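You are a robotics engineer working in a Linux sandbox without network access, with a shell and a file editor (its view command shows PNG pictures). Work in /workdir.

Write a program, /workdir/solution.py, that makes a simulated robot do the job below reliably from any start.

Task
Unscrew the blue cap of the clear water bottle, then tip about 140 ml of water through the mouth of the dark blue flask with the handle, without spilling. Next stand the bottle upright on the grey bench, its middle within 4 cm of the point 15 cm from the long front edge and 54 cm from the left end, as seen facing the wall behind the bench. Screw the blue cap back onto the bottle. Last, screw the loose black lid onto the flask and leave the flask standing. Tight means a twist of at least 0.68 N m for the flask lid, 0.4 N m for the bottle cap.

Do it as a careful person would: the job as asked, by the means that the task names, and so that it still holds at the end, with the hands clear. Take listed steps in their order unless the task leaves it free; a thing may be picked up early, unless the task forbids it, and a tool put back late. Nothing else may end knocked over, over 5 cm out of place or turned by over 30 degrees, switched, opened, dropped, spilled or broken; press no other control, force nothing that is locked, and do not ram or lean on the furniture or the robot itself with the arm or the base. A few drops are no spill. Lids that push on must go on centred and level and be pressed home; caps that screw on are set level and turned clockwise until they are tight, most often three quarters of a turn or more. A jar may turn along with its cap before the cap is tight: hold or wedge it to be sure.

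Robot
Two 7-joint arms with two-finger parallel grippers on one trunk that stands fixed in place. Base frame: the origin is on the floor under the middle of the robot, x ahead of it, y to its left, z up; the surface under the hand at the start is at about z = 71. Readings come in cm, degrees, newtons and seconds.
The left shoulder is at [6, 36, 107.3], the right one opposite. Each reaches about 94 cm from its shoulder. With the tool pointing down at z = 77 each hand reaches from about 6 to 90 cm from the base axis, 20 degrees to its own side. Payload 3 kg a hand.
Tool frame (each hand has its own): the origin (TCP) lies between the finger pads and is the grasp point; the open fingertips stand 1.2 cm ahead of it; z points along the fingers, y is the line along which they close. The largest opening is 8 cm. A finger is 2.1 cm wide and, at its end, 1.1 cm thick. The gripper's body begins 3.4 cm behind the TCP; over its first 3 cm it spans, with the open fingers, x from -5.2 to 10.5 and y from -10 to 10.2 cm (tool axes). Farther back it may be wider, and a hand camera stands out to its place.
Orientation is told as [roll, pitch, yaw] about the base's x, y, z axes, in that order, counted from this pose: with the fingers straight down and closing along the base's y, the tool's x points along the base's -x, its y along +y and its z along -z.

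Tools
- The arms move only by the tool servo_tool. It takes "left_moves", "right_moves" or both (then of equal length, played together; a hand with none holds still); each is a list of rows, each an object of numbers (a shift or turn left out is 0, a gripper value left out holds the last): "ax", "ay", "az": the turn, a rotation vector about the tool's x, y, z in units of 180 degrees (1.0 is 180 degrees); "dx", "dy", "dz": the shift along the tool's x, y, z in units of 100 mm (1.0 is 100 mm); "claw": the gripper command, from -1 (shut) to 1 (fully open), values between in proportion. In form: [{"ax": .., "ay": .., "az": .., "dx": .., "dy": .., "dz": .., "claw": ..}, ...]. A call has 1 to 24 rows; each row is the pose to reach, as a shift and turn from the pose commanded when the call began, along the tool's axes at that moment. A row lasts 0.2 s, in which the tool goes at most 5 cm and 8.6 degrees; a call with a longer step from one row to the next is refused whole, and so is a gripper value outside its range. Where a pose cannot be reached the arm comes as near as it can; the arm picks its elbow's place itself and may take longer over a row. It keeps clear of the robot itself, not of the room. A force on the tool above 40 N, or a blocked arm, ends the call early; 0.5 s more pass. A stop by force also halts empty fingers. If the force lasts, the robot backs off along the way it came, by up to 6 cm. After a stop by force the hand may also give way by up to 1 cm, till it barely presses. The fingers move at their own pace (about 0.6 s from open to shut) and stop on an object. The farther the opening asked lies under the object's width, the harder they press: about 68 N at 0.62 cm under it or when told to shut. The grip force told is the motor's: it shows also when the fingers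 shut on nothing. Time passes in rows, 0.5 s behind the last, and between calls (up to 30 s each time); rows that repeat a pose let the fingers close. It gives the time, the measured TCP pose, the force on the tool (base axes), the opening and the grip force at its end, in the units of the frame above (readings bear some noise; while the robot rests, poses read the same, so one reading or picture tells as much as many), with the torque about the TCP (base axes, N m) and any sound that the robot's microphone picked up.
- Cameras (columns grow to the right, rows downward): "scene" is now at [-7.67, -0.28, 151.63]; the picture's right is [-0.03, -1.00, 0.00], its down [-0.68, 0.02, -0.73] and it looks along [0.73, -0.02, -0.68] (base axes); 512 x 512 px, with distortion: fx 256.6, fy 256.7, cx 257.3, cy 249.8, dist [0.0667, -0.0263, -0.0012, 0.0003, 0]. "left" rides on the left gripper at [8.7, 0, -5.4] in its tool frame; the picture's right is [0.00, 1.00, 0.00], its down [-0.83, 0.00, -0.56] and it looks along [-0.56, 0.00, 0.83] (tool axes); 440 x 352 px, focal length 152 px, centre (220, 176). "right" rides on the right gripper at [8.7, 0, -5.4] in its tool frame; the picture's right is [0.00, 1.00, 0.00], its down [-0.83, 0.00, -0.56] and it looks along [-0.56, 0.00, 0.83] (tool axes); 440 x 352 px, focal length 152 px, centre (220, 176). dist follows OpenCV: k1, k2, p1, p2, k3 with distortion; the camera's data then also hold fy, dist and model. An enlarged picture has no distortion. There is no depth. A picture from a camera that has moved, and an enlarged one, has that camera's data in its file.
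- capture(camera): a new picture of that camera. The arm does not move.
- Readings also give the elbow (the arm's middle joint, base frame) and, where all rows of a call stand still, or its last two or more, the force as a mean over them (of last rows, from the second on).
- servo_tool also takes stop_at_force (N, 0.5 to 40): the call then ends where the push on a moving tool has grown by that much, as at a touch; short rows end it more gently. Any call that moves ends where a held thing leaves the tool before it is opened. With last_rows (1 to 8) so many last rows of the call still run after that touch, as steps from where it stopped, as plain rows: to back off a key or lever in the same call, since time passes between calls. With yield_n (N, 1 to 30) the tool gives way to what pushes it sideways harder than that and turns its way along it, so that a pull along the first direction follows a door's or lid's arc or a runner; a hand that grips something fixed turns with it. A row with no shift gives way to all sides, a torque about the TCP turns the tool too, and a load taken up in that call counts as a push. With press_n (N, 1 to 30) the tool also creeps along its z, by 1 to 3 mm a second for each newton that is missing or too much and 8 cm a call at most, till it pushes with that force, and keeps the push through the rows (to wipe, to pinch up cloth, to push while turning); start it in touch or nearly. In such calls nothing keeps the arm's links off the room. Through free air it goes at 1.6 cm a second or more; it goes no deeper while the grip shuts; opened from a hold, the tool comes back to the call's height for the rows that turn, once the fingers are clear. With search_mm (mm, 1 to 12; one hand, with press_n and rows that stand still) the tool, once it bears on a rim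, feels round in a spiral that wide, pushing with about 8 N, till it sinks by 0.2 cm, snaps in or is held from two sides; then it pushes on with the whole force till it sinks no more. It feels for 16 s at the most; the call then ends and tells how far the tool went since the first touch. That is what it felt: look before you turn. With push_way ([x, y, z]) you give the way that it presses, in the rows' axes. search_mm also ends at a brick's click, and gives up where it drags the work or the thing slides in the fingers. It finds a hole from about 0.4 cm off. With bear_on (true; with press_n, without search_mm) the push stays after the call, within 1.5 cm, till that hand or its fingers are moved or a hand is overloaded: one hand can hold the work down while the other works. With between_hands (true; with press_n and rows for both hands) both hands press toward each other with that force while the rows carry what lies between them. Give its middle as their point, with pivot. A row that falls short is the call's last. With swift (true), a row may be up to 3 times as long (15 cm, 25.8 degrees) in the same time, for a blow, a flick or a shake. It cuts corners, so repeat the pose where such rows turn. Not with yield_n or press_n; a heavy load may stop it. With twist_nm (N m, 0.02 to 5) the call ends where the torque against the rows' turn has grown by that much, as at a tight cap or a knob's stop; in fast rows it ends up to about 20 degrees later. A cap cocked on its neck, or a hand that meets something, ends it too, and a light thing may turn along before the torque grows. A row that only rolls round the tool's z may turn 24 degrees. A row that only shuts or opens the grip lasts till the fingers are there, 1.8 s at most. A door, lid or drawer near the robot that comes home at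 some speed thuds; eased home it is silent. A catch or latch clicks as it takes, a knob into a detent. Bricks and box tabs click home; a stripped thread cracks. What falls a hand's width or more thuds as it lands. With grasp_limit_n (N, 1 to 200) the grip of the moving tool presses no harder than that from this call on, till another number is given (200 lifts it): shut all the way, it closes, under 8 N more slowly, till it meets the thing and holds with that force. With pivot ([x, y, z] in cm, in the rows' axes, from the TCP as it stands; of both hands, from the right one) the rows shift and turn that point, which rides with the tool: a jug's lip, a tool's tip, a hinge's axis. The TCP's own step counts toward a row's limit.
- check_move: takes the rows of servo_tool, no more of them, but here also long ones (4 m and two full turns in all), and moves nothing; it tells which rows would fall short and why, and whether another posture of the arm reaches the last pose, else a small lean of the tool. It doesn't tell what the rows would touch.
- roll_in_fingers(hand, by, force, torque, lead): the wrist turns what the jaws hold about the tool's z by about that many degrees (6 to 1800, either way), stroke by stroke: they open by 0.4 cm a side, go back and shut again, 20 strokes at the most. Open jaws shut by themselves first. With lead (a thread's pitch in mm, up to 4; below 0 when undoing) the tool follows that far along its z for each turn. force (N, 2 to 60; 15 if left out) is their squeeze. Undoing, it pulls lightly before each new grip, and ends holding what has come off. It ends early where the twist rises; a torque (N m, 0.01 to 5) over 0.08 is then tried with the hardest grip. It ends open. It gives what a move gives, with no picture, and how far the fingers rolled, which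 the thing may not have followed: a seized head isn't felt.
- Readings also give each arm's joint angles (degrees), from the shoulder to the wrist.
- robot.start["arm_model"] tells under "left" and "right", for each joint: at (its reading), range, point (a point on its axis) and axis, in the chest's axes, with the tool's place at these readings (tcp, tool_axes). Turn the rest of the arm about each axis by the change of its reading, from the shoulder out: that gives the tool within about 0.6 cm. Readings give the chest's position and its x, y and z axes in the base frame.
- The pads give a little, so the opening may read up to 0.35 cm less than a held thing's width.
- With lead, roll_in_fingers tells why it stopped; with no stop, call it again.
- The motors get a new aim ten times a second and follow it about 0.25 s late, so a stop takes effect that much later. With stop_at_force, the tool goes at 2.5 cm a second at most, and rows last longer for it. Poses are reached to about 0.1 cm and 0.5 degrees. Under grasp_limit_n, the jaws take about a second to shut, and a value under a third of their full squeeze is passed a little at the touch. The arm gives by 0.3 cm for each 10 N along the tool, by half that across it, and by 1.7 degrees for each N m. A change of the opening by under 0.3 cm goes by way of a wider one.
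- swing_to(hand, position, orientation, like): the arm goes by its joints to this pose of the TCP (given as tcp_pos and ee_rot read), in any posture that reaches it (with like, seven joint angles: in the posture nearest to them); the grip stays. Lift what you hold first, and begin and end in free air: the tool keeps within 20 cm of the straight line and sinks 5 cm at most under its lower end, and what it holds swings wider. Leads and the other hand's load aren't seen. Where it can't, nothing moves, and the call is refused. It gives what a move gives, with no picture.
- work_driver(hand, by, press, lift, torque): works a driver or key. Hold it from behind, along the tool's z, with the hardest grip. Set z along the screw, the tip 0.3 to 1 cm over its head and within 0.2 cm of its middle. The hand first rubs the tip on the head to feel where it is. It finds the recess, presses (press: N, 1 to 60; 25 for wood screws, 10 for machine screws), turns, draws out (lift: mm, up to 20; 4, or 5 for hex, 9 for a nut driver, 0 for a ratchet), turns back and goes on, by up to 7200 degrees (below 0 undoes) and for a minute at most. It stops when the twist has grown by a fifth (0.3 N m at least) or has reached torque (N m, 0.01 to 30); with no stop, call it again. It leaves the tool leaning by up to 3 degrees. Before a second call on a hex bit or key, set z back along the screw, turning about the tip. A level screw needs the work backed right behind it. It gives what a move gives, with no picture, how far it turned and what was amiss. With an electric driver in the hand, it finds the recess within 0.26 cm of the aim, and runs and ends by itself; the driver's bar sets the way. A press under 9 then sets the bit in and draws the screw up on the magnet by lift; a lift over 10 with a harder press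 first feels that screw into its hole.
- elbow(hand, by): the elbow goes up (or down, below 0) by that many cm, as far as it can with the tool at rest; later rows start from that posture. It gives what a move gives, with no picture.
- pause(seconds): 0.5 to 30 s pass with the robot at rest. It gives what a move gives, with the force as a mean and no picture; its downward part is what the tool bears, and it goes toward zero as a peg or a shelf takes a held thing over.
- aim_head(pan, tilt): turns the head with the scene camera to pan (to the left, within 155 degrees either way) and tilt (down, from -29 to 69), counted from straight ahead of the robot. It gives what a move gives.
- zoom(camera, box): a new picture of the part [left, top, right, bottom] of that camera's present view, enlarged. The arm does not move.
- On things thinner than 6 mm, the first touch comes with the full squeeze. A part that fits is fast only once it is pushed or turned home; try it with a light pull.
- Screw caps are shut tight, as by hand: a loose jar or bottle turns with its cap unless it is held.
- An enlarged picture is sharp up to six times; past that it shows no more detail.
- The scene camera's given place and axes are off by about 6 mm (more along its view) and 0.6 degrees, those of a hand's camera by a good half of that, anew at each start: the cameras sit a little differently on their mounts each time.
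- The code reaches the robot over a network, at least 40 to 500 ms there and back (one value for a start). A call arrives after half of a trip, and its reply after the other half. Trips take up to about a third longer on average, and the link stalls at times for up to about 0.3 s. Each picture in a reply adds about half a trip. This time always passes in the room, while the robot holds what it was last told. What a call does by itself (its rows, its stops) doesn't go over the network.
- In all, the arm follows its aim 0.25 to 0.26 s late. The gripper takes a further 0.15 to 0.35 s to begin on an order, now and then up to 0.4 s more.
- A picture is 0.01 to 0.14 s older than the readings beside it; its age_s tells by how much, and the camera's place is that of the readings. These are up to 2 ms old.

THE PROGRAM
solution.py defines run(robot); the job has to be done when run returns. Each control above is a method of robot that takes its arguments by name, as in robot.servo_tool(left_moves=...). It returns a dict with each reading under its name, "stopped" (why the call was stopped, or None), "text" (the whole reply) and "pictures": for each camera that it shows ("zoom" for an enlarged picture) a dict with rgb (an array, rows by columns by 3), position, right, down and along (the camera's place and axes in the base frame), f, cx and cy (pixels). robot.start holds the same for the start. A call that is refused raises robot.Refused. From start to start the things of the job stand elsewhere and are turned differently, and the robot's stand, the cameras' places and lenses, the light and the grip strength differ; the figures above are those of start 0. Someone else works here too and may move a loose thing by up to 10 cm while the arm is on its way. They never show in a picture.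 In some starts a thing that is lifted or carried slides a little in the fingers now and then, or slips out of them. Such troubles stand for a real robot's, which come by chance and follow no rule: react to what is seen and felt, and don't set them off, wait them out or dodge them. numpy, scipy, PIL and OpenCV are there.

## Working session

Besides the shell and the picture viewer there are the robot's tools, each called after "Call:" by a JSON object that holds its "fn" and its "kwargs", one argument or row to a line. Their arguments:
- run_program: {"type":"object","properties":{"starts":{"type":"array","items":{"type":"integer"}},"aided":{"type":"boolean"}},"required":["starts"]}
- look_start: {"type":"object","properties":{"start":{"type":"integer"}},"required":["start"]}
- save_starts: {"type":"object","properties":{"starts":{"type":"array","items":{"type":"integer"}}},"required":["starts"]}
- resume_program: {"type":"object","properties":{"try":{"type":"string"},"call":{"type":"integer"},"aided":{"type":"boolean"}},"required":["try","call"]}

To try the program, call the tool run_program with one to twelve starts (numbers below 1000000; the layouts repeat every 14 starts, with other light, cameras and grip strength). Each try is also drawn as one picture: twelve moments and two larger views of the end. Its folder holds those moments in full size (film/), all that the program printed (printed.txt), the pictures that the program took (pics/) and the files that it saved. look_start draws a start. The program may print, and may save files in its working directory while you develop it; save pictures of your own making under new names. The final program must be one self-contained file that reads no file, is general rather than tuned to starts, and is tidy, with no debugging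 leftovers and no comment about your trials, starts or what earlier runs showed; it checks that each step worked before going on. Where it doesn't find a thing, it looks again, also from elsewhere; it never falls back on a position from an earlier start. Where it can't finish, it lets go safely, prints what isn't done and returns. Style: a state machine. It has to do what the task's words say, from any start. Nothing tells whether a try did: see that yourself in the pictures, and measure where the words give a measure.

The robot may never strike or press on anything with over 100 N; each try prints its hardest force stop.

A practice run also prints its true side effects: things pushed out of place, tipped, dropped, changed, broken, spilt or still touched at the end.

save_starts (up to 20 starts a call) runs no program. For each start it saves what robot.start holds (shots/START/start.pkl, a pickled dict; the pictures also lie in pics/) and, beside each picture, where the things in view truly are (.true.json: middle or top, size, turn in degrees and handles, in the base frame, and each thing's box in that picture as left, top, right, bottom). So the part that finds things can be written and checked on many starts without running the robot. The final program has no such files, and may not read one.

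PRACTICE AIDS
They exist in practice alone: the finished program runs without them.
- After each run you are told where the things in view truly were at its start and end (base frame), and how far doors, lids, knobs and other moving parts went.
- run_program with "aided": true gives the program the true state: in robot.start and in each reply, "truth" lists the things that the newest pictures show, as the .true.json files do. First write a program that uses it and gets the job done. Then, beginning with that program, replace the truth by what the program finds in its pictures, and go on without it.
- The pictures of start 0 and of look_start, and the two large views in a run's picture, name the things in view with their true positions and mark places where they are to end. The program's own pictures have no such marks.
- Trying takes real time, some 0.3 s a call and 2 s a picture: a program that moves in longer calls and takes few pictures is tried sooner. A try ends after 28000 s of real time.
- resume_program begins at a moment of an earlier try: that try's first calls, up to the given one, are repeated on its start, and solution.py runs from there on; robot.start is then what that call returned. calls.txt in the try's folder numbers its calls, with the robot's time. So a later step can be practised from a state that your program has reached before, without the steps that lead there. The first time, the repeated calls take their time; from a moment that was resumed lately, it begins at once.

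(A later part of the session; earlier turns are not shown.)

```bash
cd /workdir/dev; sed -n 380,700p p3_job.py
```

```text
        p0, shares = self.left.pose()[0], eased(abs(tilt - start) / pace)
        off_path = p0 - self.pour_pose(start)[0]
        poses = [self.pour_pose(start + (tilt - start) * s) for s in shares]
        poses = [(p + (1 - s) * off_path, R) for (p, R), s in zip(poses, shares)]
        self.left.play(poses + poses[-1:] * hold)

    def right_bottle(self):
        """Turns the tipped bottle upright, with a look on the way whether it has slid."""
        if self.tilt_now() > 60:
            self.tilt_to(55.0)
            self.check_ring()
        if self.tilt_now() > 5:
            self.tilt_to(0.0)

    def weigh(self, seconds):
        self.rig.call('pause', seconds=seconds)
        return self.left.weight()

    def gone(self, seconds):
        """How many ml have left the bottle."""
        return (self.full_weight - self.weigh(seconds)) / NEWTONS_PER_ML

    def pour(self):
        """Tips the bottle over the flask, a little at a time, till it has lost the weight asked for."""
        self.right_bottle()
        if not self.left.holds(*BODY_WIDTH):
            return self.take_bottle
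        if self.bottle_slid() > 2.5:
            return self.stand_bottle
        R = from_above(POUR_YAW + 90)
        self.right.travel(drawn_in(self.places[RIM] + 16 * UP + 4 * heading(POUR_YAW + 90), R), R, RIGHT_OVERHEAD + 3)
        self.measure(RIM)
        self.left.move(*self.pour_pose(0.0), step=2.0)
        for tilt in (55.0, 70.0):
            mouth = self.places[RIM]
            self.tilt_to(tilt)
            if not self.check_ring() or self.bottle_slid() > 2.5:
                raise Setback('the bottle has slid in the fingers')
            if not self.see(RIM, 2.5, share=0.55) or apart(self.places[RIM], mouth) > 1:
                raise Setback('the flask has been moved')
        poured = 0.0 if self.last_tilt is None else self.gone(8)
        for _ in range(3):
            if poured < POUR_ML - 12:
                self.let_run(poured)
                poured = self.gone(8)
        self.poured = poured
        print(f'Poured about {poured:.0f} ml.')
        if abs(poured - POUR_ML) < 25:
            self.done.add(POUR)
        return self.stand_bottle

    def let_run(self, poured):
        """Tilts on in ever smaller steps while the water runs, and back when enough has gone."""
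        onset = 87.0 - (self.full_weight - 2.6) / NEWTONS_PER_ML / ML_PER_DEGREE
        tilt = float(np.clip(onset, 72.0, 88.0)) if self.last_tilt is None else self.last_tilt
        self.tilt_to(tilt - 4, pace=3.0)
        while poured < POUR_ML - 7 and tilt < LIP_TILT[-1]:
            self.check_ring(2.0)
            tilt += float(np.clip(0.6 * (POUR_ML - poured) / ML_PER_DEGREE, 0.25, 2.0))
            self.last_tilt = tilt
            self.tilt_to(tilt, pace=1.5, hold=12)
            poured = self.gone(3 if poured < POUR_ML / 3 else 7)
        self.tilt_to(min(onset, tilt) - 9, pace=3.0)

    def stand_bottle(self):
        """Sets the bottle down at its place, lets it settle and takes hold of it again."""
        self.right_bottle()
        if not self.left.holds(*BODY_WIDTH):
            return self.take_bottle
        R, spot = from_side(BOTTLE_YAW), at_height(self.bottle_spot(), STANDING[RING])
        self.right.rise(RIGHT_OVERHEAD + BOTTLE_LIFT)
        self.left.rise(self.left.pose()[0][2] + spot[2] + BOTTLE_LIFT - self.ring()[2])
        self.left.move(spot + BOTTLE_LIFT * UP - R @ self.ring_in_left, R, step=2.0)
        if not (self.left.shift(-1.5 * UP, step=1.0, stop_at_force=4)
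                or self.left.shift(-4.5 * UP, step=0.3, stop_at_force=4)):
            raise Setback('the bottle did not meet the bench')
        self.left.open()
        self.places[self.top] = at_height(spot, STANDING[self.top])
        place = self.watch(self.top, bearing(spot - SHOULDER), 10)
        if apart(place, spot) > 2:
            return self.take_bottle
        self.left.move(at_height(place - 0.3 * R[:, 2], BENCH + BOTTLE_GRIP_HEIGHT), R, stop_at_force=8)
        self.left.shut(self.squeeze)
        return self.with_bottle()

    # ------------------------------------------------------------ turning the cap and the lid

    def yaw_in(self, low, high):
        return wrap(yaw_of(self.right.pose()[1]), (low + high) / 2)

    def downward(self):
        """The way down, in the right tool's axes."""
        return [float(v) for v in -self.right.pose()[1][2]]

    def grip_anew(self, closure, place, yaw):
        """Lets go of the cap or lid, turns the hand to yaw and grips again."""
        if self.right.read('finger_gap') < closure.opening - 0.3:
            self.right.open(closure.opening)
        now = wrap(yaw_of(self.right.pose()[1]), bearing(place - SHOULDER) + 45)
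        self.right.turn(place, yaw - now, pace=20)
        self.right.move(place + closure.grip * UP, from_above(yaw, self.lean), step=1.0)
        self.right.shut()
        if not self.right.holds(*closure.width):
            raise Setback(f'the right hand missed the {NAMES[closure.alone]}')

    def take_off(self, closure):
        """Turns the cap or lid counter-clockwise till it lifts off."""
        low, high = stroke(self.places[closure.placed], self.lean)
        self.right.open(min(closure.opening + 0.9, 8.0))
        self.reach_down(closure.placed, from_above(low, self.lean), closure.grip, (7.0, 2.7), 200.0)
        if not self.right.holds(*closure.width):
            raise Setback(f'the right hand missed the {NAMES[closure.alone]}')
        place, turned = self.places[closure.placed], 0.0
        for needed in (330.0, 480.0, 720.0):
            while turned < needed:
                if self.yaw_in(low, high) > high - 10:
                    self.grip_anew(closure, place + PITCH * min(turned / 360, 1) * UP, low)
                by = min(high - self.yaw_in(low, high), needed - turned)
                self.right.turn(place, by, rise=PITCH * by / 360, pace=12)
                turned += by
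            self.note_held(place + PITCH * UP)
            p, R = self.right.pose()
            if not self.right.shift(2.2 * UP, step=0.4, stop_at_force=6):
                self.right.move(drawn_in(p + 7.2 * UP, R))
                return
            self.right.move(p, R)
            self.hold_harder(closure)
        raise Setback(f'the {NAMES[closure.alone]} did not come off')

    def hold_harder(self, closure):
        """Squeezes the bottle a little more, in case it turns along with its cap."""
        if closure is BOTTLE_CAP:
            self.squeeze = min(self.squeeze + 8, 50.0)
            self.left.shut(self.squeeze)

    def set_on(self, closure, look_from):
        """Sets the held cap or lid on its seat and lets go, so that it settles level."""
        low, high = stroke(self.places[closure.seat] + 2 * UP, self.lean)
        R = from_above(max(high - 90, low), self.lean)
        self.right.travel(drawn_in(self.places[closure.seat] + look_from * UP, R), R, RIGHT_OVERHEAD)
        seat = self.measure(closure.seat)
        for gap in (2.4, 1.2):
            if not self.right.holds(*closure.width):
                raise Setback(f'the {NAMES[closure.alone]} has left the hand')
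            self.check_held(closure)
            R = Rotation.from_rotvec(np.cross(R @ self.in_right[1], UP)).as_matrix() @ R
            self.right.move(seat + (closure.set_on + gap) * UP - R @ self.in_right[0], R, step=2.0)
        self.right.move(seat + (closure.set_on - 0.8) * UP - R @ self.in_right[0], R, step=0.25, stop_at_force=4)
        if self.held()[0][2] > seat[2] + closure.set_on + 0.35:
            self.right.play([self.right.pose()] * 3, press_n=6, search_mm=4, push_way=self.downward())
        if self.held()[0][2] > seat[2] + closure.set_on + 0.45:
            raise Setback(f'the {NAMES[closure.alone]} does not sit on its thread')
        self.in_right = None
        self.right.open(closure.opening)
        self.places[closure.placed] = seat + closure.set_on * UP

    def screw_down(self, closure):
        """Turns the cap or lid clockwise till it is tight; tells whether it then sits as it should."""
        seat = self.places[closure.seat]
        self.lean = least_lean([seat + 2 * UP]) or 0
        low, high = stroke(seat + 2 * UP, self.lean)
        self.grip_anew(closure, seat + closure.set_on * UP, high)
        turned, twist, nudges = 0.0, 0.0, 0
        while twist < closure.twist and turned < 900 and nudges < 24:
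            if self.yaw_in(low, high) < low + 3:
                sunk = min(PITCH * turned / 360, closure.set_on - closure.tight)
                self.grip_anew(closure, seat + (closure.set_on - sunk) * UP, min(low + 180, high))
            start = self.yaw_in(low, high)
            if twist < 0.13:
                snug = self.right.turn(seat, low - start, pace=10, press_n=6, push_way=self.downward(), twist_nm=0.2)
                twist = 0.25 if snug else 0.0
            else:
                self.right.turn(seat, -float(np.clip(9 * (closure.twist - twist), 1.5, 3.5)))
                twist, nudges = self.right.read('ft_torque')[2], nudges + 1
                if nudges in (10, 17):
                    self.hold_harder(closure)
            turned += start - self.yaw_in(low, high)
        self.right.open(closure.opening)
        p, R = self.right.pose()
        self.right.move(drawn_in(p + 7 * UP, R))
        tight_place = self.places[closure.placed] = seat + closure.tight * UP
        return bool(twist > 0.85 * closure.twist and turned > 150 and self.see(closure.placed, 2.5)
                    and np.linalg.norm(self.places[closure.placed] - tight_place) < 0.6)

    # ------------------------------------------------------------ states: closing the bottle and the flask

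    def set_cap(self):
        if not self.right.holds(*BOTTLE_CAP.width):
            return self.fetch_cap
        self.set_on(BOTTLE_CAP, 9.0)
        self.top = CAPPED
        return self.screw_cap

    def fetch_cap(self):
        """Finds the cap on the bench, after it has left the hand, and picks it up."""
        raise Stuck('the cap is lost')

    def screw_cap(self):
        if not self.screw_down(BOTTLE_CAP):
            print('The cap does not sit tight.')
            return self.unscrew_cap
        self.done.add(RECAP)
        self.free_right()
        return self.hold_flask

    def hold_flask(self):
        """Takes the flask with the camera below, which leaves the room above it to the right hand."""
        self.free_left()
        self.find_handle(FLASK_YAW + 180)
        mouth = self.places[RIM]

        def room(yaw):
            R = from_side(yaw, 180)
            path = [at_height(mouth - back * R[:, 2], BENCH + FLASK_GRIP_HEIGHT) for back in (0, 4, 8, 11)]
            return min(clearance(p, R, self.posts()) for p in path)

        yaws = [y for y in np.arange(-85.0, -54.0, 5.0) if abs(wrap(y - self.handle)) < 55 and room(y) > 1]
        if not yaws or least_lean([mouth + 2 * UP]) is None:
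            return self.move_flask
        yaw = max(yaws, key=lambda y: min(room(y), 2.5) - 0.02 * abs(y - FLASK_YAW))
        self.watch(RIM, yaw + 180, 13, 8)
        if self.left.pose()[1][2, 0] > 0.5:
            self.left.move(R=from_side(yaw, 90))
        self.reach_in(RIM, from_side(yaw, 180), FLASK_GRIP_HEIGHT, 200.0)
        self.measure(RIM)
        return self.take_lid

    def take_lid(self):
        self.free_right()
        foot = self.watch(LID, bearing(self.places[LID] - SHOULDER), 28)
        grip, grips = foot + FLASK_LID.grip * UP, []
        for lean in (0, 15, 30):
            if in_reach(self.places[RIM] + 5 * UP, from_above(bearing(self.places[RIM] - SHOULDER), lean)):
                for yaw in np.arange(*stroke(grip, lean), 10.0):
                    gap = clearance(grip, from_above(yaw, lean), self.posts(flask=True))
                    if gap > 0.8:
                        grips.append((min(gap, 6) - 0.3 * lean, yaw, lean))
        if not grips:
            return self.move_flask
        _, yaw, self.lean = max(grips)
        self.reach_down(LID, from_above(yaw, self.lean), FLASK_LID.grip, (12.0, 4.5), 60.0)
        if not self.right.holds(*FLASK_LID.width):
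            raise Setback('the right hand missed the lid')
        self.note_held(self.places[LID])
        return self.set_lid

    def set_lid(self):
        if not self.right.holds(*FLASK_LID.width):
            self.free_right()
            self.locate(LID)
            return self.take_lid
        self.set_on(FLASK_LID, 16.0)
        return self.screw_lid

    def screw_lid(self):
        if not self.screw_down(FLASK_LID):
            print('The lid does not sit tight.')
            return self.unscrew_lid
        self.done.add(CLOSE)
        return self.inspect

    def unscrew_lid(self):
        self.free_right()
        self.take_off(FLASK_LID)
        return self.set_lid

    def inspect(self):
        """Takes the hands clear, and looks whether the flask and the bottle still stand as they should."""
        self.free_right()
        self.free_left()
        R = from_above(bearing(self.places[LID] - SHOULDER))
        self.right.travel(drawn_in(self.places[LID] + 16 * UP, R), R, RIGHT_OVERHEAD)
        if not (self.see(LID, 2.5) or self.see(LID, 13) or self.see(LID, 13, 'scene')):
            self.done.discard(CLOSE)
            raise Stuck('the closed flask is not seen standing')
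        if apart(self.watch(CAPPED, bearing(self.bottle() - SHOULDER), 12, 6), self.goal) > 3:
            self.done.discard(STAND)
            return self.take_bottle
        self.go_to_lookout(LOOKOUTS[0])
        return None

    # ------------------------------------------------------------ running

    def lay_aside(self):
        """Lays the cap or lid that the right hand carries on a free patch of the bench."""
        if self.in_right and self.right.holds(2.0, 7.5) and self.right.pose()[0][2] > STANDING[RIM]:
            spots = [self.work_spot + shift for shift in product((2, 10), (-24, -17, -10), (0,))]
            spot = max(spots, key=lambda s: min(apart(s, p) for p in (self.places[RIM], self.bottle())))
            self.right.travel(spot + 9 * UP, from_above(bearing(spot - SHOULDER), self.lean), RIGHT_OVERHEAD)
            self.right.shift(-9 * UP, step=0.5, stop_at_force=4)

    def lower_bottle(self):
        """Stands the bottle that the left hand carries on the bench."""
        if self.ring_in_left is not None and self.left.holds(*BODY_WIDTH):
            self.right_bottle()
            self.left.shift(-6 * UP, step=0.3, stop_at_force=4)
            self.places[self.top] = at_height(self.ring(), STANDING[self.top])

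    def run(self):
        setbacks = (Setback, self.rig.robot.Refused)
        state, visits = self.survey, Counter()
        try:
            while state:
                visits[state] += 1
                if visits[state] > 6:
                    raise Stuck(f'the step "{state.__name__}" keeps failing')
                try:
                    state = state()
                except setbacks as setback:
                    print(f'Trying "{state.__name__}" anew: {setback}.')
        except Stuck as reason:
            print(f'Giving up: {reason}.')
            for step in (self.lower_bottle, self.lay_aside, self.free_right, self.free_left):
                with suppress(*setbacks):
                    step()
        left = [step for step in STEPS if step not in self.done]
        print('Not done: ' + '; '.join(left) + '.' if left else 'All steps are done.')


def run(robot):
    Job(robot).run()
```

```bash
cd /workdir/dev; cat p1_vision.py; cat x1.py; cat mall.sh
```

```text
# ---------------------------------------------------------------- seeing

# A round thing: its outline is that of these circles (radius, height over its reference point), and
# it shows its feature at one of these insets from the outline. It counts as seen when the given
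# share of the outline lies on edges of the feature.
Shape = namedtuple('Shape', 'circles feature insets share')
RIM = Shape(((3.27, 0.0),), 'dark', (0.12, 0.6), 0.8)                           # from the flask's mouth
LID = Shape(((3.48, 0.0), (3.48, 1.8), (3.07, 2.62)), 'dark', (0.6,), 0.6)      # from the lid's foot
CAP = Shape(((1.63, -1.33), (1.63, -0.1), (1.54, 0.0)), 'blue', (0.6,), 0.7)    # from the cap's top
CAPPED = Shape(((1.62, -1.85),) + CAP.circles, 'blue', (0.6,), 0.75)            # the cap and the ring
RING = Shape(((1.63, -0.06), (1.63, 0.06)), 'blue', (0.12,), 0.7)               # the ring on the open neck

Fit = namedtuple('Fit', 'place axis share')


def camera_of(picture):
    return np.array(picture['position']), np.column_stack([picture['right'], picture['down'], picture['along']])


class View:
    """An enlarged picture with its camera, corrected by the known error of the camera's mount."""

    def __init__(self, picture, mount):
        self.given = camera_of(picture)
        self.position, self.axes = self.mounted(mount)
        self.f, self.centre = picture['f'], np.array([picture['cx'], picture['cy']]) - 0.5
        r, g, b = np.moveaxis(cv2.GaussianBlur(picture['rgb'].astype(np.float32), (0, 0), 0.8), 2, 0)
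        self.size = np.array(r.shape[::-1])
        self.features = {'dark': -np.log((r + g + b) / 3 + 25) / 0.45,
                         'blue': (b - np.maximum(r, g) - 0.5 * np.abs(g - r)) / (b + 25) / 0.22}

    def mounted(self, mount):
        position, axes = self.given
        return position + axes @ mount[:3], axes @ Rotation.from_rotvec(mount[3:]).as_matrix()

    def project(self, points):
        d = (points - self.position) @ self.axes
        return self.centre + self.f * d[..., :2] / np.maximum(d[..., 2:], 1e-3)

    def shows(self, pixels):
        return ((pixels >= 1) & (pixels <= self.size - 2)).all(axis=-1)

    def sample(self, feature, pixels):
        """The feature at these pixels; a step of 1 is a plain edge."""
        flat = np.clip(pixels, -9, 9999).reshape(-1, pixels.shape[-2], 2).astype(np.float32)
        parts = [cv2.remap(self.features[feature], flat[i:i + 30000], None, cv2.INTER_LINEAR,
                           borderMode=cv2.BORDER_REPLICATE) for i in range(0, len(flat), 30000)]
        return np.concatenate(parts).reshape(pixels.shape[:-1])

    def contrast(self, feature, inside, outside):
        """How much more of the feature the inside points show than their partners: -1 to 1."""
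        a, b = self.project(inside), self.project(outside)
        step = np.clip(self.sample(feature, a) - self.sample(feature, b), -1.0, 1.0)
        return np.where(self.shows(a) & self.shows(b), step, 0.0)


def search(view, shape, middle, reach, plane=np.eye(3)[:2], axis=UP):
    """The best few matches of a shape on a grid round middle, in the plane of two given ways."""
    step = 0.1 if reach < 6 else 0.2 if reach < 15 else 0.5
    line = np.arange(-reach, reach + step / 2, step)
    places = middle + np.stack(np.meshgrid(line, line), axis=-1).reshape(-1, 2) @ plane
    places = places[view.shows(view.project(places))]
    if not len(places):
        return []
    away = unit(np.cross(axis, np.cross(places - view.position, axis)) + 1e-9)[:, None]
    angles = np.radians(np.arange(7.5, 360, 15))[:, None]
    outward = np.cos(angles) * away + np.sin(angles) * np.cross(axis, away)
    radii, heights = np.array(shape.circles).T
    edge = places[:, None] + np.where(np.cos(angles) > 0, heights.max(), heights.min()) * axis + radii.max() * outward
    doubt = np.zeros(len(places))
    if shape is RIM and reach > 15:     # from afar, the dark wall under it tells the rim from the lid
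        wall = view.project(places[:, None] - 2.0 * away - np.array([[5.0], [8.0], [11.0], [14.0]]) * UP)
        light = np.percentile(view.sample('dark', view.project(edge + 1.7 * outward)), 25, axis=1)[:, None]
        doubt = 0.15 * ((view.sample('dark', wall) - light < 1.0) & view.shows(wall)).sum(axis=1)
    matches = []
    for inset in shape.insets:
        if inset < 0.3:                 # a thin band stands out on both sides
            bands = [edge - (inset + off) * outward for off in ((0.0,) if step < 0.15 else (-0.1, 0.0, 0.1))]
            score = np.max([sum(view.contrast(shape.feature, band, band + side * outward) for side in (-0.2, 0.2)) / 2
                            for band in bands], axis=0)
        else:
            score = view.contrast(shape.feature, edge - inset * outward, edge + 0.45 * outward)
        score = score.mean(axis=1) - doubt
        for _ in range(3):
            if score.max() > 0.25:
                matches.append((score.max(), places[np.argmax(score)]))
                score[np.linalg.norm(places - matches[-1][1], axis=1) < radii.max()] = 0.0
    return [place for _, place in sorted(matches, key=lambda match: -match[0])]


def outline(pixels, count=120):
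    """Evenly spread points on the convex outline of these pixels, and their outward normals."""
    hull = cv2.convexHull(pixels.astype(np.float32))[:, 0].astype(float)
    edges = np.roll(hull, -1, axis=0) - hull
    lengths = np.linalg.norm(edges, axis=1)
    ends = np.cumsum(lengths)
    marks = (np.arange(count) + 0.5) * ends[-1] / count
    k = np.searchsorted(ends, marks)
    points = hull[k] + edges[k] * (1 - (ends[k] - marks) / lengths[k])[:, None]
    normals = unit(edges[k][:, ::-1] * [1, -1])
    return points, normals * np.sign(((points - hull.mean(axis=0)) * normals).sum())


def fit(view, shape, place, axis=UP, hinge=None, pinch=None, slack=0.5, depth_slack=0.5):
    """Fits the shape's outline to the picture's edges, within about slack of the given place.

    The shape may also turn about the line hinge, and be pressed oval along the line pinch.
    """
    ray = unit(place - view.position)
    scale = view.f / max((place - view.position) @ view.axes[:, 2], 1.0)
    side = unit(np.cross(axis, [0.6, 0.8, 0.01]))
    circle = heading(np.arange(0.0, 360.0, 4.0)) @ np.array([side, np.cross(axis, side), axis])
    model = np.concatenate([r * circle + h * axis for r, h in shape.circles])

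    def turn(x):
        return np.eye(3) if hinge is None else rot(hinge, 20 * x[3])

    def drawn(x):
        pressed = model if pinch is None else model - 0.2 * x[4] * np.outer(model @ pinch, pinch)
        return view.project(place + x[:3] + pressed @ turn(x).T)

    def misses(x, normals, reached):
        return (normals @ drawn(x).T).max(axis=1) - reached

    def cost(x, normals, reached, give):
        miss = misses(x, normals, reached) / give
        return np.r_[miss / np.sqrt(1 + miss ** 2), x[:3] @ ray / depth_slack, x[:3] / 2, x[3:]]

    x = np.zeros(5)
    for width in (slack, 0.6 * slack, 0.15, 0.08):
        points, normals = outline(drawn(x))
        points, normals = points[view.shows(points)], normals[view.shows(points)]
        if len(points) < 30:
            return Fit(place, axis, 0.0)
        span = max(width * scale, 2.5)
        offsets = np.arange(-span - 1.5, span + 1.6, 0.25)
        profile = view.sample(shape.feature, points[:, None] + offsets[:, None] * normals[:, None])
        drop = profile[:, :-12] - profile[:, 12:]
        if shape is RIM and scale > 12:     # a bright line shows inside the rim: take the outer plain edge
            peaks = drop >= cv2.dilate(drop, np.ones((1, 9)))
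            best = np.argmax(peaks * (np.minimum(drop, 0.6) + 0.1 * offsets[6:-6] / span), axis=1)
        else:
            best = np.argmax(drop * (1 - 0.4 * (offsets[6:-6] / span) ** 2), axis=1)
        strong = drop[np.arange(len(best)), best] > 0.3
        if strong.sum() < 20:
            return Fit(place, axis, 0.0)
        normals = normals[strong]
        reached = (points[strong] * normals).sum(axis=1) + offsets[6:-6][best[strong]]
        x = least_squares(cost, x, args=(normals, reached, max(span / 4, 0.8)), x_scale=0.1, max_nfev=12).x
    on_edge = np.abs(misses(x, normals, reached)) < max(0.06 * scale, 1.0)
    return Fit(place + x[:3], turn(x) @ axis, on_edge.sum() / 120)


def best_fit(view, shape, guesses, share=None, **options):
    """The fit with the most outline on edges, or None if none has enough."""
    best = None
    for guess in guesses:
        for slack in (0.5, 0.2):
            found = fit(view, shape, guess, slack=slack, **options)
            if found.share >= (best.share if best else share or shape.share):
                best = found
            if found.share > 0.95:
                return found
    return best


def mount_error(views, places):
    """From sightings of one still thing: the camera's error on its mount, the thing's place, the worst misfit."""
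    seen = [(p - v.position) @ v.axes for v, p in zip(views, places)]

    def misses(x):
        out = []
        for view, s in zip(views, seen):
            position, axes = view.mounted(x[:6])
            miss, ray = (x[6:9] - position) @ axes - s * (1 + x[9]), unit(s)
            out.append(np.r_[(miss - (miss @ ray) * ray) / 0.015, miss @ ray / 0.08])
        return np.concatenate(out)

    spread = np.array([0.3, 0.3, 0.3, 0.006, 0.006, 0.006])
    x = least_squares(lambda x: np.r_[misses(x), x[:6] / spread, x[9] / 0.005],
                      np.r_[np.zeros(6), np.mean(places, axis=0), 0.0], x_scale='jac').x
    return x[:6], x[6:9], float(np.abs(misses(x)).max())


def handle_bearing(views, mouth):
    """The way that the flask's handle points, or None if it doesn't stand out."""
    bearings = np.arange(-180.0, 180.0, 3.0)
    out, across = heading(bearings)[:, None], heading(bearings + 90)[:, None]
    radii, depths = np.array([[4.4, 2.0], [5.2, 2.0], [6.0, 2.2], [6.8, 3.2], [6.8, 4.5], [6.8, 6.0]]).T[..., None]
    tube = mouth + radii * out - depths * UP
    score = np.zeros(len(bearings))
    for view in views:
        for aside in (across, UP, unit(out + UP)):
            both = [view.contrast('dark', tube, tube + s * 1.4 * aside) for s in (-1, 1)]
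            score += np.maximum(np.minimum(*both), 0.0).mean(axis=1)
    score = sum(np.roll(score, k) for k in (-1, 0, 1)) / 3 / len(views)
    best = int(np.argmax(score))
    rival = score[np.abs(wrap(bearings - bearings[best])) > 30].max()
    return float(bearings[best]) if score[best] > max(0.2, 1.5 * rival) else None


def first_edge(view, start, way, offsets):
    """Going from start along way on the bench: (how far, how plain) the first straight edge across it is."""
    steps = np.arange(0.0, 80.0, 0.2)
    pixels = view.project(start + steps[:, None] * heading(way) + offsets[:, None, None] * heading(way - 90))
    dark, shown = view.sample('dark', pixels), view.shows(pixels)
    change = np.abs(dark[:, 3:] - dark[:, :-3]) * (shown[:, 3:] & shown[:, :-3])
    plain = np.percentile(cv2.dilate(change, np.ones((1, 3))), 30, axis=0)
    hits = np.flatnonzero(plain > 0.3)
    if not len(hits):
        return None, 0.0
    return steps[hits[0]] + 0.5, np.percentile(change[:, hits[0]:hits[0] + 10], 30, axis=0).max()


def bench_corner(view, inside):
    """From a point on the bench: its front left corner and the bearing of its depth, or None."""
    tries = [(first_edge(view, inside, yaw + 180, np.arange(8.0, 34.0)), yaw) for yaw in np.arange(-10.0, 10.1, 1.0)]
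    (front, plain), yaw = max(tries, key=lambda t: t[0][1])
    if front is None:
        return None
    on_edge = inside - front * heading(yaw) + 10.0 * heading(yaw + 90)
    left, _ = first_edge(view, on_edge, yaw + 90, np.arange(2.0, 20.0))
    return None if left is None else (on_edge + left * heading(yaw + 90), yaw)
def _body(job):
    case = {50.22: 0}.get(round(job.left.pose()[0][0], 2))
    case = CASES[round(job.left.pose()[0][0], 2)]
    def tr(name):
        job.rig.call('capture', camera='right'); t = _S['T'][name]; return np.array(t['centre']), t
    job.survey(); job.calibrate(); job.move_flask()
    if case[0] == 0:
        foot = job.watch(LID, 20, 28); foot = job.watch(LID, 20, 10)
        job.rig.look('right', foot, 5)
        for yaw in (165, 180, 195, 135, 90):
            out = []
            for h in (2.0, 1.7, 1.45):
                c, t = tr('flask lid')
                job.right.move(at_height(c, 71 + h), from_above(yaw), step=2.0, stop_at_force=8); job.right.shut(60.0)
                out.append((h, round(job.right.pose()[0][2], 2), job.right.read('finger_gap'), t['yaw'])); job.right.open()
            print(yaw, out)
    job.done.add(RECAP); job.hold_flask()
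    foot = job.watch(LID, 20, 28); job.lean = 0
    job.reach_down(LID, from_above(100), 2.0, (12.0, 4.5), 60.0); job.note_held(at_height(tr('flask lid')[0], 71))
    R = from_above(130)
    job.right.travel(job.places[RIM] + 16 * UP, R, RIGHT_OVERHEAD)
    c, t = tr('flask'); seat = c + 8.5 * UP - 2.1 * heading(t['yaw']); print('seat', seat, job.measure(RIM))
    R = rot(heading(220), case[1]) @ R; off = case[0] * heading(130)
    job.right.move(seat + off + 1.6 * UP - R @ job.in_right[0], R, step=2.0)
    job.right.move(seat + off - 0.4 * UP - R @ job.in_right[0], R, step=0.25, stop_at_force=4)
    def say(w):
        c, t = tr('flask lid'); print(w, _v(c - seat - 1.8 * UP), 'tilt', t['tilt'], 'yaw', t['yaw'], 'tcp', _v(job.right.pose()[0] - seat), job.right.read('ft_force'), job.right.read('ft_torque')[2], job.right.read('finger_gap')); return c
    print('case', case); say('down')
    if case[2]:
        job.right.open(); c = say('free')
        job.right.move(at_height(c, seat[2] + 2.4), from_above(130)); job.right.shut()
    c = say('grip')
    for k in range(2):
        job.right.turn(c, -85, pace=10, press_n=6, push_way=job.downward(), twist_nm=0.2); say('turn')
    job.right.open(); say('free')
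    job.places[RIM] = seat
    job.screw_down(FLASK_LID); say('end')
CASES = {50.22: (0, 0, 1), 50.15: (0.3, 0, 0), 57.76: (0.5, 0, 1), 45.29: (0.8, 0, 1), 43.05: (0.1, 5, 0), 55.7: (0.3, 8, 1)}
#!/bin/bash
cd /workdir/dev; for i in 0 1 2 3 4 5 6 7 8 9 10 11 12 13; do python3 mock1.py $i > /tmp/m$i.txt 2>&1 & done; wait; for i in 0 1 2 3 4 5 6 7 8 9 10 11 12 13; do grep -v "^Poured\|All steps" /tmp/m$i.txt | cut -c1-250 | tr '\n' ' '; echo; done
```

```bash
cd /workdir; ls runs | tail -8; for s in 1 6; do echo == $s; grep -n "STOP [a-zA-Z]" runs/010_start$s/log.txt | cut -c1-300; done; cat runs/010_start1/printed.txt | tail -30
```

```text
009_start109
009_start112
010_start0
010_start1
010_start11
010_start2
010_start3
010_start6
== 1
68:70 t124  R10 stop=4 [54.50,-6.78,91.06] y130 l0.3 F[-0.7,-1.5,2.9] T0.05 g6.78/58 STOP row 6 (right hand): the force on the tool passed its limit at 40 N (the readings are from after the stop); the commanded pose is now the measured one
== 6
73:73 t112  R11 pres=6 twis=0.2 [49.03,-1.80,90.75] y71 l5.2 F[1.8,2.1,4.4] T0.03 g6.76/60 STOP row 9 (right hand): the force on the tool passed its limit at 40 N (the readings are from after the stop); the commanded pose is now the measured one
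#68 seat [54.47 -6.88 88.  ] [54.59 -6.96 88.16]
#70 case (0.3, 0, 0)
#71 down [-0.07,0.28,0.50] tilt 1 yaw -59.0 tcp [0.03,0.10,3.06] [-0.7, -1.5, 2.9] 0.05 6.78
#72 grip [-0.07,0.18,0.50] tilt 1 yaw -59.0 tcp [0.03,0.10,3.06] [-0.7, -1.5, 2.9] 0.05 6.78
#74 turn [0.13,0.18,0.50] tilt 0 yaw -144.0 tcp [0.00,0.08,3.03] [0.7, -0.9, 5.7] 0.02 6.78
#76 turn [-0.17,-0.02,0.50] tilt 0 yaw 131.0 tcp [-0.27,0.11,2.98] [-0.5, -1.0, 4.9] -0.05 6.78
#78 free [-0.17,-0.02,0.50] tilt 0 yaw 131.0 tcp [-0.30,0.09,2.97] [-0.1, 0.2, 0.3] -0.02 8.0
st):
  File "solution.py", line 1252, in run
    _S['job'] = Job(robot); _body(_S['job'])
                            ~~~~~^^^^^^^^^^^
  File "solution.py", line 1293, in _body
    job.screw_down(FLASK_LID); say('end')
    ~~~~~~~~~~~~~~^^^^^^^^^^^
  File "solution.py", line 1247, in _screw
    print('screwed', NAMES[c.alone], ok, 'T', T[-2], 'off', _v(self.places[c.placed] - seat - c.tight * UP)); return ok
                                              ~^^^^
IndexError: list index out of range

sim 199 real 415
```

```bash
cd /workdir; sed -n 55,110p runs/010_start1/log.txt | cut -c1-220; echo; sed -n 62,90p runs/010_start6/log.txt | cut -c1-220
```

```text
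   56 z26 see lid [59.08,-23.01,71.15] s0.91 a0.0 yaw -90.0 tilt 0 ERR [0.08,-0.11,0.15]
57 t102 reach_down R13  [59.18,-23.02,99.48] y100 l0.2 F[-0.8,-0.3,0.0] T-0.02 g8.04/0 
58 t104 reach_down R6  [58.96,-22.92,85.19] y100 l0.0 F[-0.4,-0.1,0.2] T-0.01 g8.04/0 
   59 z27 see lid [59.06,-22.99,71.19] s0.86 a0.0 yaw -90.0 tilt 0 ERR [0.06,-0.09,0.19]
60 t109 reach_down R6 stop=8 [59.14,-22.89,77.69] y100 l0.0 F[-0.6,0.1,0.7] T-0.03 g8.04/0 
   61 z28 see lid [59.07,-22.96,71.18] s0.83 a0.0 yaw -90.0 tilt 0 ERR [0.07,-0.06,0.18]
62 t112 reach_down R5 stop=8 [59.00,-23.08,73.07] y100 l0.1 F[-0.2,0.5,-0.2] T0.00 g8.04/0 
63 t114 reach_down R1 gras=60.0 [59.01,-23.09,73.12] y100 l0.1 F[-0.13,0.22,-0.03] T0.04 g6.78/58 
65 t117  R8  [58.98,-23.08,99.48] y100 l0.1 F[-0.3,0.0,-0.4] T0.03 g6.78/58 
66 t119  R6  [54.64,-7.03,104.30] y130 l0.3 F[-0.2,0.7,-1.3] T-0.02 g6.78/58 
   68 z29 see flask [54.59,-6.96,88.16] s1.00 a0.0 yaw -39.0 tilt 0 ERR [0.12,-0.08,0.16]
seat [54.47 -6.88 88.  ] [54.59 -6.96 88.16]
69 t122  R9  [54.29,-6.82,91.71] y130 l0.1 F[-0.1,0.1,-1.3] T0.01 g6.78/58 
70 t124  R10 stop=4 [54.50,-6.78,91.06] y130 l0.3 F[-0.7,-1.5,2.9] T0.05 g6.78/58 STOP row 6 (right hand): the force on the tool passed its limit at 40 N (the readings are from after the stop); the commanded pose is now 
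case (0.3, 0, 0)
down [-0.07,0.28,0.50] tilt 1 yaw -59.0 tcp [0.03,0.10,3.06] [-0.7, -1.5, 2.9] 0.05 6.78
grip [-0.07,0.18,0.50] tilt 1 yaw -59.0 tcp [0.03,0.10,3.06] [-0.7, -1.5, 2.9] 0.05 6.78
73 t128  R9 pres=6 twis=0.2 [54.47,-6.80,91.03] y45 l0.7 F[0.7,-0.9,5.7] T0.02 g6.78/58 
turn [0.13,0.18,0.50] tilt 0 yaw -144.0 tcp [0.00,0.08,3.03] [0.7, -0.9, 5.7] 0.02 6.78
75 t131  R9 pres=6 twis=0.2 [54.20,-6.77,90.98] y-40 l0.6 F[-0.5,-1.0,4.9] T-0.05 g6.78/58 
turn [-0.17,-0.02,0.50] tilt 0 yaw 131.0 tcp [-0.27,0.11,2.98] [-0.5, -1.0, 4.9] -0.05 6.78
77 t133  R1  [54.17,-6.79,90.97] y-40 l0.6 F[-0.18,-0.23,0.26] T-0.02 g8.00/0 
free [-0.17,-0.02,0.50] tilt 0 yaw 131.0 tcp [-0.30,0.09,2.97] [-0.1, 0.2, 0.3] -0.02 8.0
   least_lean 0
79 t137 screw_down>grip_anew R13  [54.66,-6.61,90.73] y212 l0.9 F[-0.5,0.1,-0.2] T0.00 g8.00/0 
80 t138 screw_down>grip_anew R3  [54.47,-6.90,90.46] y211 l0.3 F[0.2,-0.3,-0.8] T0.00 g8.00/0 
81 t140 screw_down>grip_anew R1 gras=200.0 [54.45,-6.89,90.41] y211 l0.2 F[-0.04,0.23,-0.11] T0.02 g7.13/58 
82 t144 screw_down R14 pres=6 twis=0.2 [54.48,-6.83,90.31] y71 l0.2 F[0.3,0.8,5.3] T0.06 g7.13/58 
83 t147 screw_down R13 pres=6 twis=0.2 [54.49,-6.89,90.26] y-59 l0.2 F[0.3,0.2,5.5] T0.03 g7.13/58 
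84 t149 screw_down>grip_anew R1  [54.49,-6.91,90.26] y-59 l0.3 F[0.11,0.41,0.36] T-0.02 g8.00/0 
85 t152 screw_down>grip_anew R10  [54.42,-6.80,90.12] y122 l0.4 F[0.2,0.5,-0.4] T-0.04 g8.00/0 
86 t153 screw_down>grip_anew R3  [54.51,-6.87,90.18] y121 l0.3 F[-0.3,0.2,0.5] T-0.04 g8.00/0 
87 t155 screw_down>grip_anew R1 gras=200.0 [54.50,-6.88,90.18] y121 l0.3 F[-0.25,0.05,-0.02] T-0.01 g7.16/58 
88 t159 screw_down R18 pres=6 twis=0.2 [54.40,-6.89,90.05] y-59 l0.3 F[-0.3,0.0,5.8] T0.08 g7.16/58 
89 t161 screw_down>grip_anew R1  [54.38,-6.90,90.04] y-59 l0.3 F[0.06,-0.11,0.5] T-0.04 g7.99/0 
90 t164 screw_down>grip_anew R10  [54.57,-6.86,89.77] y122 l0.4 F[0.7,0.3,-0.4] T-0.03 g7.99/0 
91 t165 screw_down>grip_anew R3  [54.47,-6.87,90.13] y121 l0.1 F[0.2,0.2,0.6] T0.00 g7.99/0 
92 t167 screw_down>grip_anew R1 gras=200.0 [54.47,-6.88,90.12] y121 l0.1 F[0.06,-0.18,0.09] T0.01 g7.15/58 
93 t172 screw_down R18 pres=6 twis=0.2 [54.58,-6.85,90.06] y-59 l0.1 F[0.7,-0.5,5.2] T-0.01 g7.15/58 
94 t173 screw_down>grip_anew R1  [54.56,-6.87,90.03] y-60 l0.1 F[0.39,0.13,-0.14] T0.00 g7.99/0 
95 t176 screw_down>grip_anew R10  [54.33,-6.88,89.81] y122 l0.4 F[0.6,0.1,-0.4] T-0.02 g7.99/0 
96 t178 screw_down>grip_anew R3  [54.47,-6.92,90.04] y121 l0.1 F[0.0,-0.6,-0.6] T-0.03 g7.99/0 
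97 t179 screw_down>grip_anew R1 gras=200.0 [54.47,-6.92,90.04] y121 l0.1 F[0.26,-0.01,-0.08] T0.02 g6.88/58 
98 t184 screw_down R19 pres=6 twis=0.2 [54.61,-6.67,89.99] y-59 l1.2 F[1.4,1.3,5.7] T0.05 g6.88/57 
99 t186 screw_down>grip_anew R1  [54.63,-6.63,89.99] y-59 l1.2 F[-0.17,0.08,0.0] T-0.01 g7.99/0 
100 t188 screw_down>grip_anew R10  [54.12,-7.27,89.57] y121 l2.1 F[0.5,-1.1,0.6] T-0.01 g7.99/0 
101 t190 screw_down>grip_anew R3  [54.48,-6.91,90.05] y121 l0.2 F[0.6,1.0,0.1] T-0.04 g7.99/0 
102 t192 screw_down>grip_anew R1 gras=200.0 [54.47,-6.91,90.05] y121 l0.2 F[-0.11,-0.05,0.11] T-0.02 g7.05/57 
103 t196 screw_down R19 pres=6 twis=0.2 [54.50,-6.82,90.04] y-59 l0.2 F[-1.1,-0.6,6.2] T0.01 g7.05/58 
104 t198 screw_down R1  [54.47,-6.83,90.03] y-59 l0.2 F[0.19,0.02,0.13] T0.01 g7.99/0 
105 t200 screw_down R4  [54.46,-6.83,96.87] y-59 l0.2 F[-0.2,0.7,1.0] T0.01 g7.99/0 
Traceback (most recent call last):
  File "solution.py", line 1252, in run
    _S['job'] = Job(robot); _body(_S['job'])
                            ~~~~~^^^^^^^^^^^
  File "solution.py", line 1293, in _body

62 t98 reach_down R5 stop=8 [54.11,-18.00,73.18] y100 l0.1 F[-0.4,0.4,0.3] T0.02 g7.94/0 
63 t100 reach_down R1 gras=60.0 [54.09,-18.03,73.17] y100 l0.3 F[-0.32,-0.12,0.07] T-0.01 g6.76/60 
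65 t102  R8  [54.21,-18.00,99.69] y100 l0.3 F[-0.1,-0.4,0.2] T0.03 g6.76/60 
66 t104  R6  [49.17,-1.83,104.00] y130 l0.3 F[-1.0,0.0,-0.4] T0.00 g6.76/60 
   68 z28 see flask [49.23,-1.85,88.08] s1.00 a0.0 yaw -95.0 tilt 0 ERR [0.05,-0.04,0.08]
seat [49.18 -1.81 88.  ] [49.23 -1.85 88.08]
69 t107  R9  [49.07,-1.80,91.57] y130 l4.7 F[1.4,-1.4,-0.8] T0.00 g6.76/60 
70 t109  R10 stop=4 [49.19,-1.76,90.87] y130 l5.0 F[-0.3,-0.2,0.6] T0.01 g6.76/60 STOP7 
case (0.1, 5, 0)
down [-0.08,0.21,0.70] tilt 5 yaw -60.0 tcp [0.01,0.05,2.87] [-0.3, -0.2, 0.6] 0.01 6.76
grip [-0.08,0.21,0.70] tilt 5 yaw -60.0 tcp [0.01,0.05,2.87] [-0.3, -0.2, 0.6] 0.01 6.76
73 t112  R11 pres=6 twis=0.2 [49.03,-1.80,90.75] y71 l5.2 F[1.8,2.1,4.4] T0.03 g6.76/60 STOP row 9 (right hand): the force on the tool passed its limit at 40 N (the readings are from after the stop); the commanded pose i
turn [-0.08,0.11,0.60] tilt 3 yaw -119.0 tcp [-0.15,0.01,2.75] [1.8, 2.1, 4.4] 0.03 6.76
75 t116  R11 pres=6 twis=0.2 [49.03,-1.66,90.77] y-14 l4.8 F[2.9,-2.8,5.7] T0.03 g6.76/60 
turn [0.02,0.11,0.60] tilt 3 yaw 156.0 tcp [-0.15,0.15,2.77] [2.9, -2.8, 5.7] 0.03 6.76
77 t117  R1  [49.07,-1.69,90.75] y-14 l4.8 F[0.71,-0.43,0.01] T-0.01 g8.01/0 
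free [0.02,0.01,0.50] tilt 0 yaw 156.0 tcp [-0.11,0.12,2.75] [0.1, 0.4, -0.9] -0.01 8.01
   least_lean 0
79 t121 screw_down>grip_anew R15  [48.78,-1.86,90.46] y103 l4.4 F[-0.1,-0.6,-0.3] T0.02 g8.01/0 
80 t125 screw_down>grip_anew R15  [49.10,-1.69,90.56] y219 l4.3 F[0.4,-0.1,-0.4] T0.03 g8.01/0 
81 t126 screw_down>grip_anew R3  [49.20,-1.78,90.37] y218 l0.3 F[0.4,0.3,0.1] T0.00 g8.01/0 
82 t128 screw_down>grip_anew R1 gras=200.0 [49.15,-1.77,90.36] y218 l0.3 F[-0.31,0.52,0.09] T-0.01 g6.80/67 
83 t132 screw_down R14 pres=6 twis=0.2 [49.21,-1.79,90.22] y78 l0.4 F[-2.9,-0.7,4.8] T0.01 g6.80/68 
84 t135 screw_down R13 pres=6 twis=0.2 [49.15,-1.82,90.05] y-52 l0.3 F[-1.2,1.2,5.5] T0.03 g6.80/68 
85 t136 screw_down>grip_anew R1  [49.13,-1.81,90.05] y-51 l0.2 F[-0.11,0.33,-0.02] T-0.02 g8.02/0 
86 t139 screw_down>grip_anew R9  [49.35,-1.86,89.78] y129 l0.1 F[1.1,0.5,-0.4] T0.02 g8.02/0 
87 t140 screw_down>grip_anew R3  [49.14,-1.87,90.16] y128 l0.0 F[-0.2,0.6,0.3] T0.00 g8.02/0 
88 t142 screw_down>grip_anew R1 gras=200.0 [49.15,-1.87,90.17] y128 l0.0 F[0.14,-0.05,0.24] T-0.04 g6.76/66 
89 t144 screw_down R18 pres=6 twis=0.2 [49.03,-1.84,90.10] y56 l0.1 F[-1.3,1.1,-1.0] T-0.48 g6.76/66 STOP9 
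```

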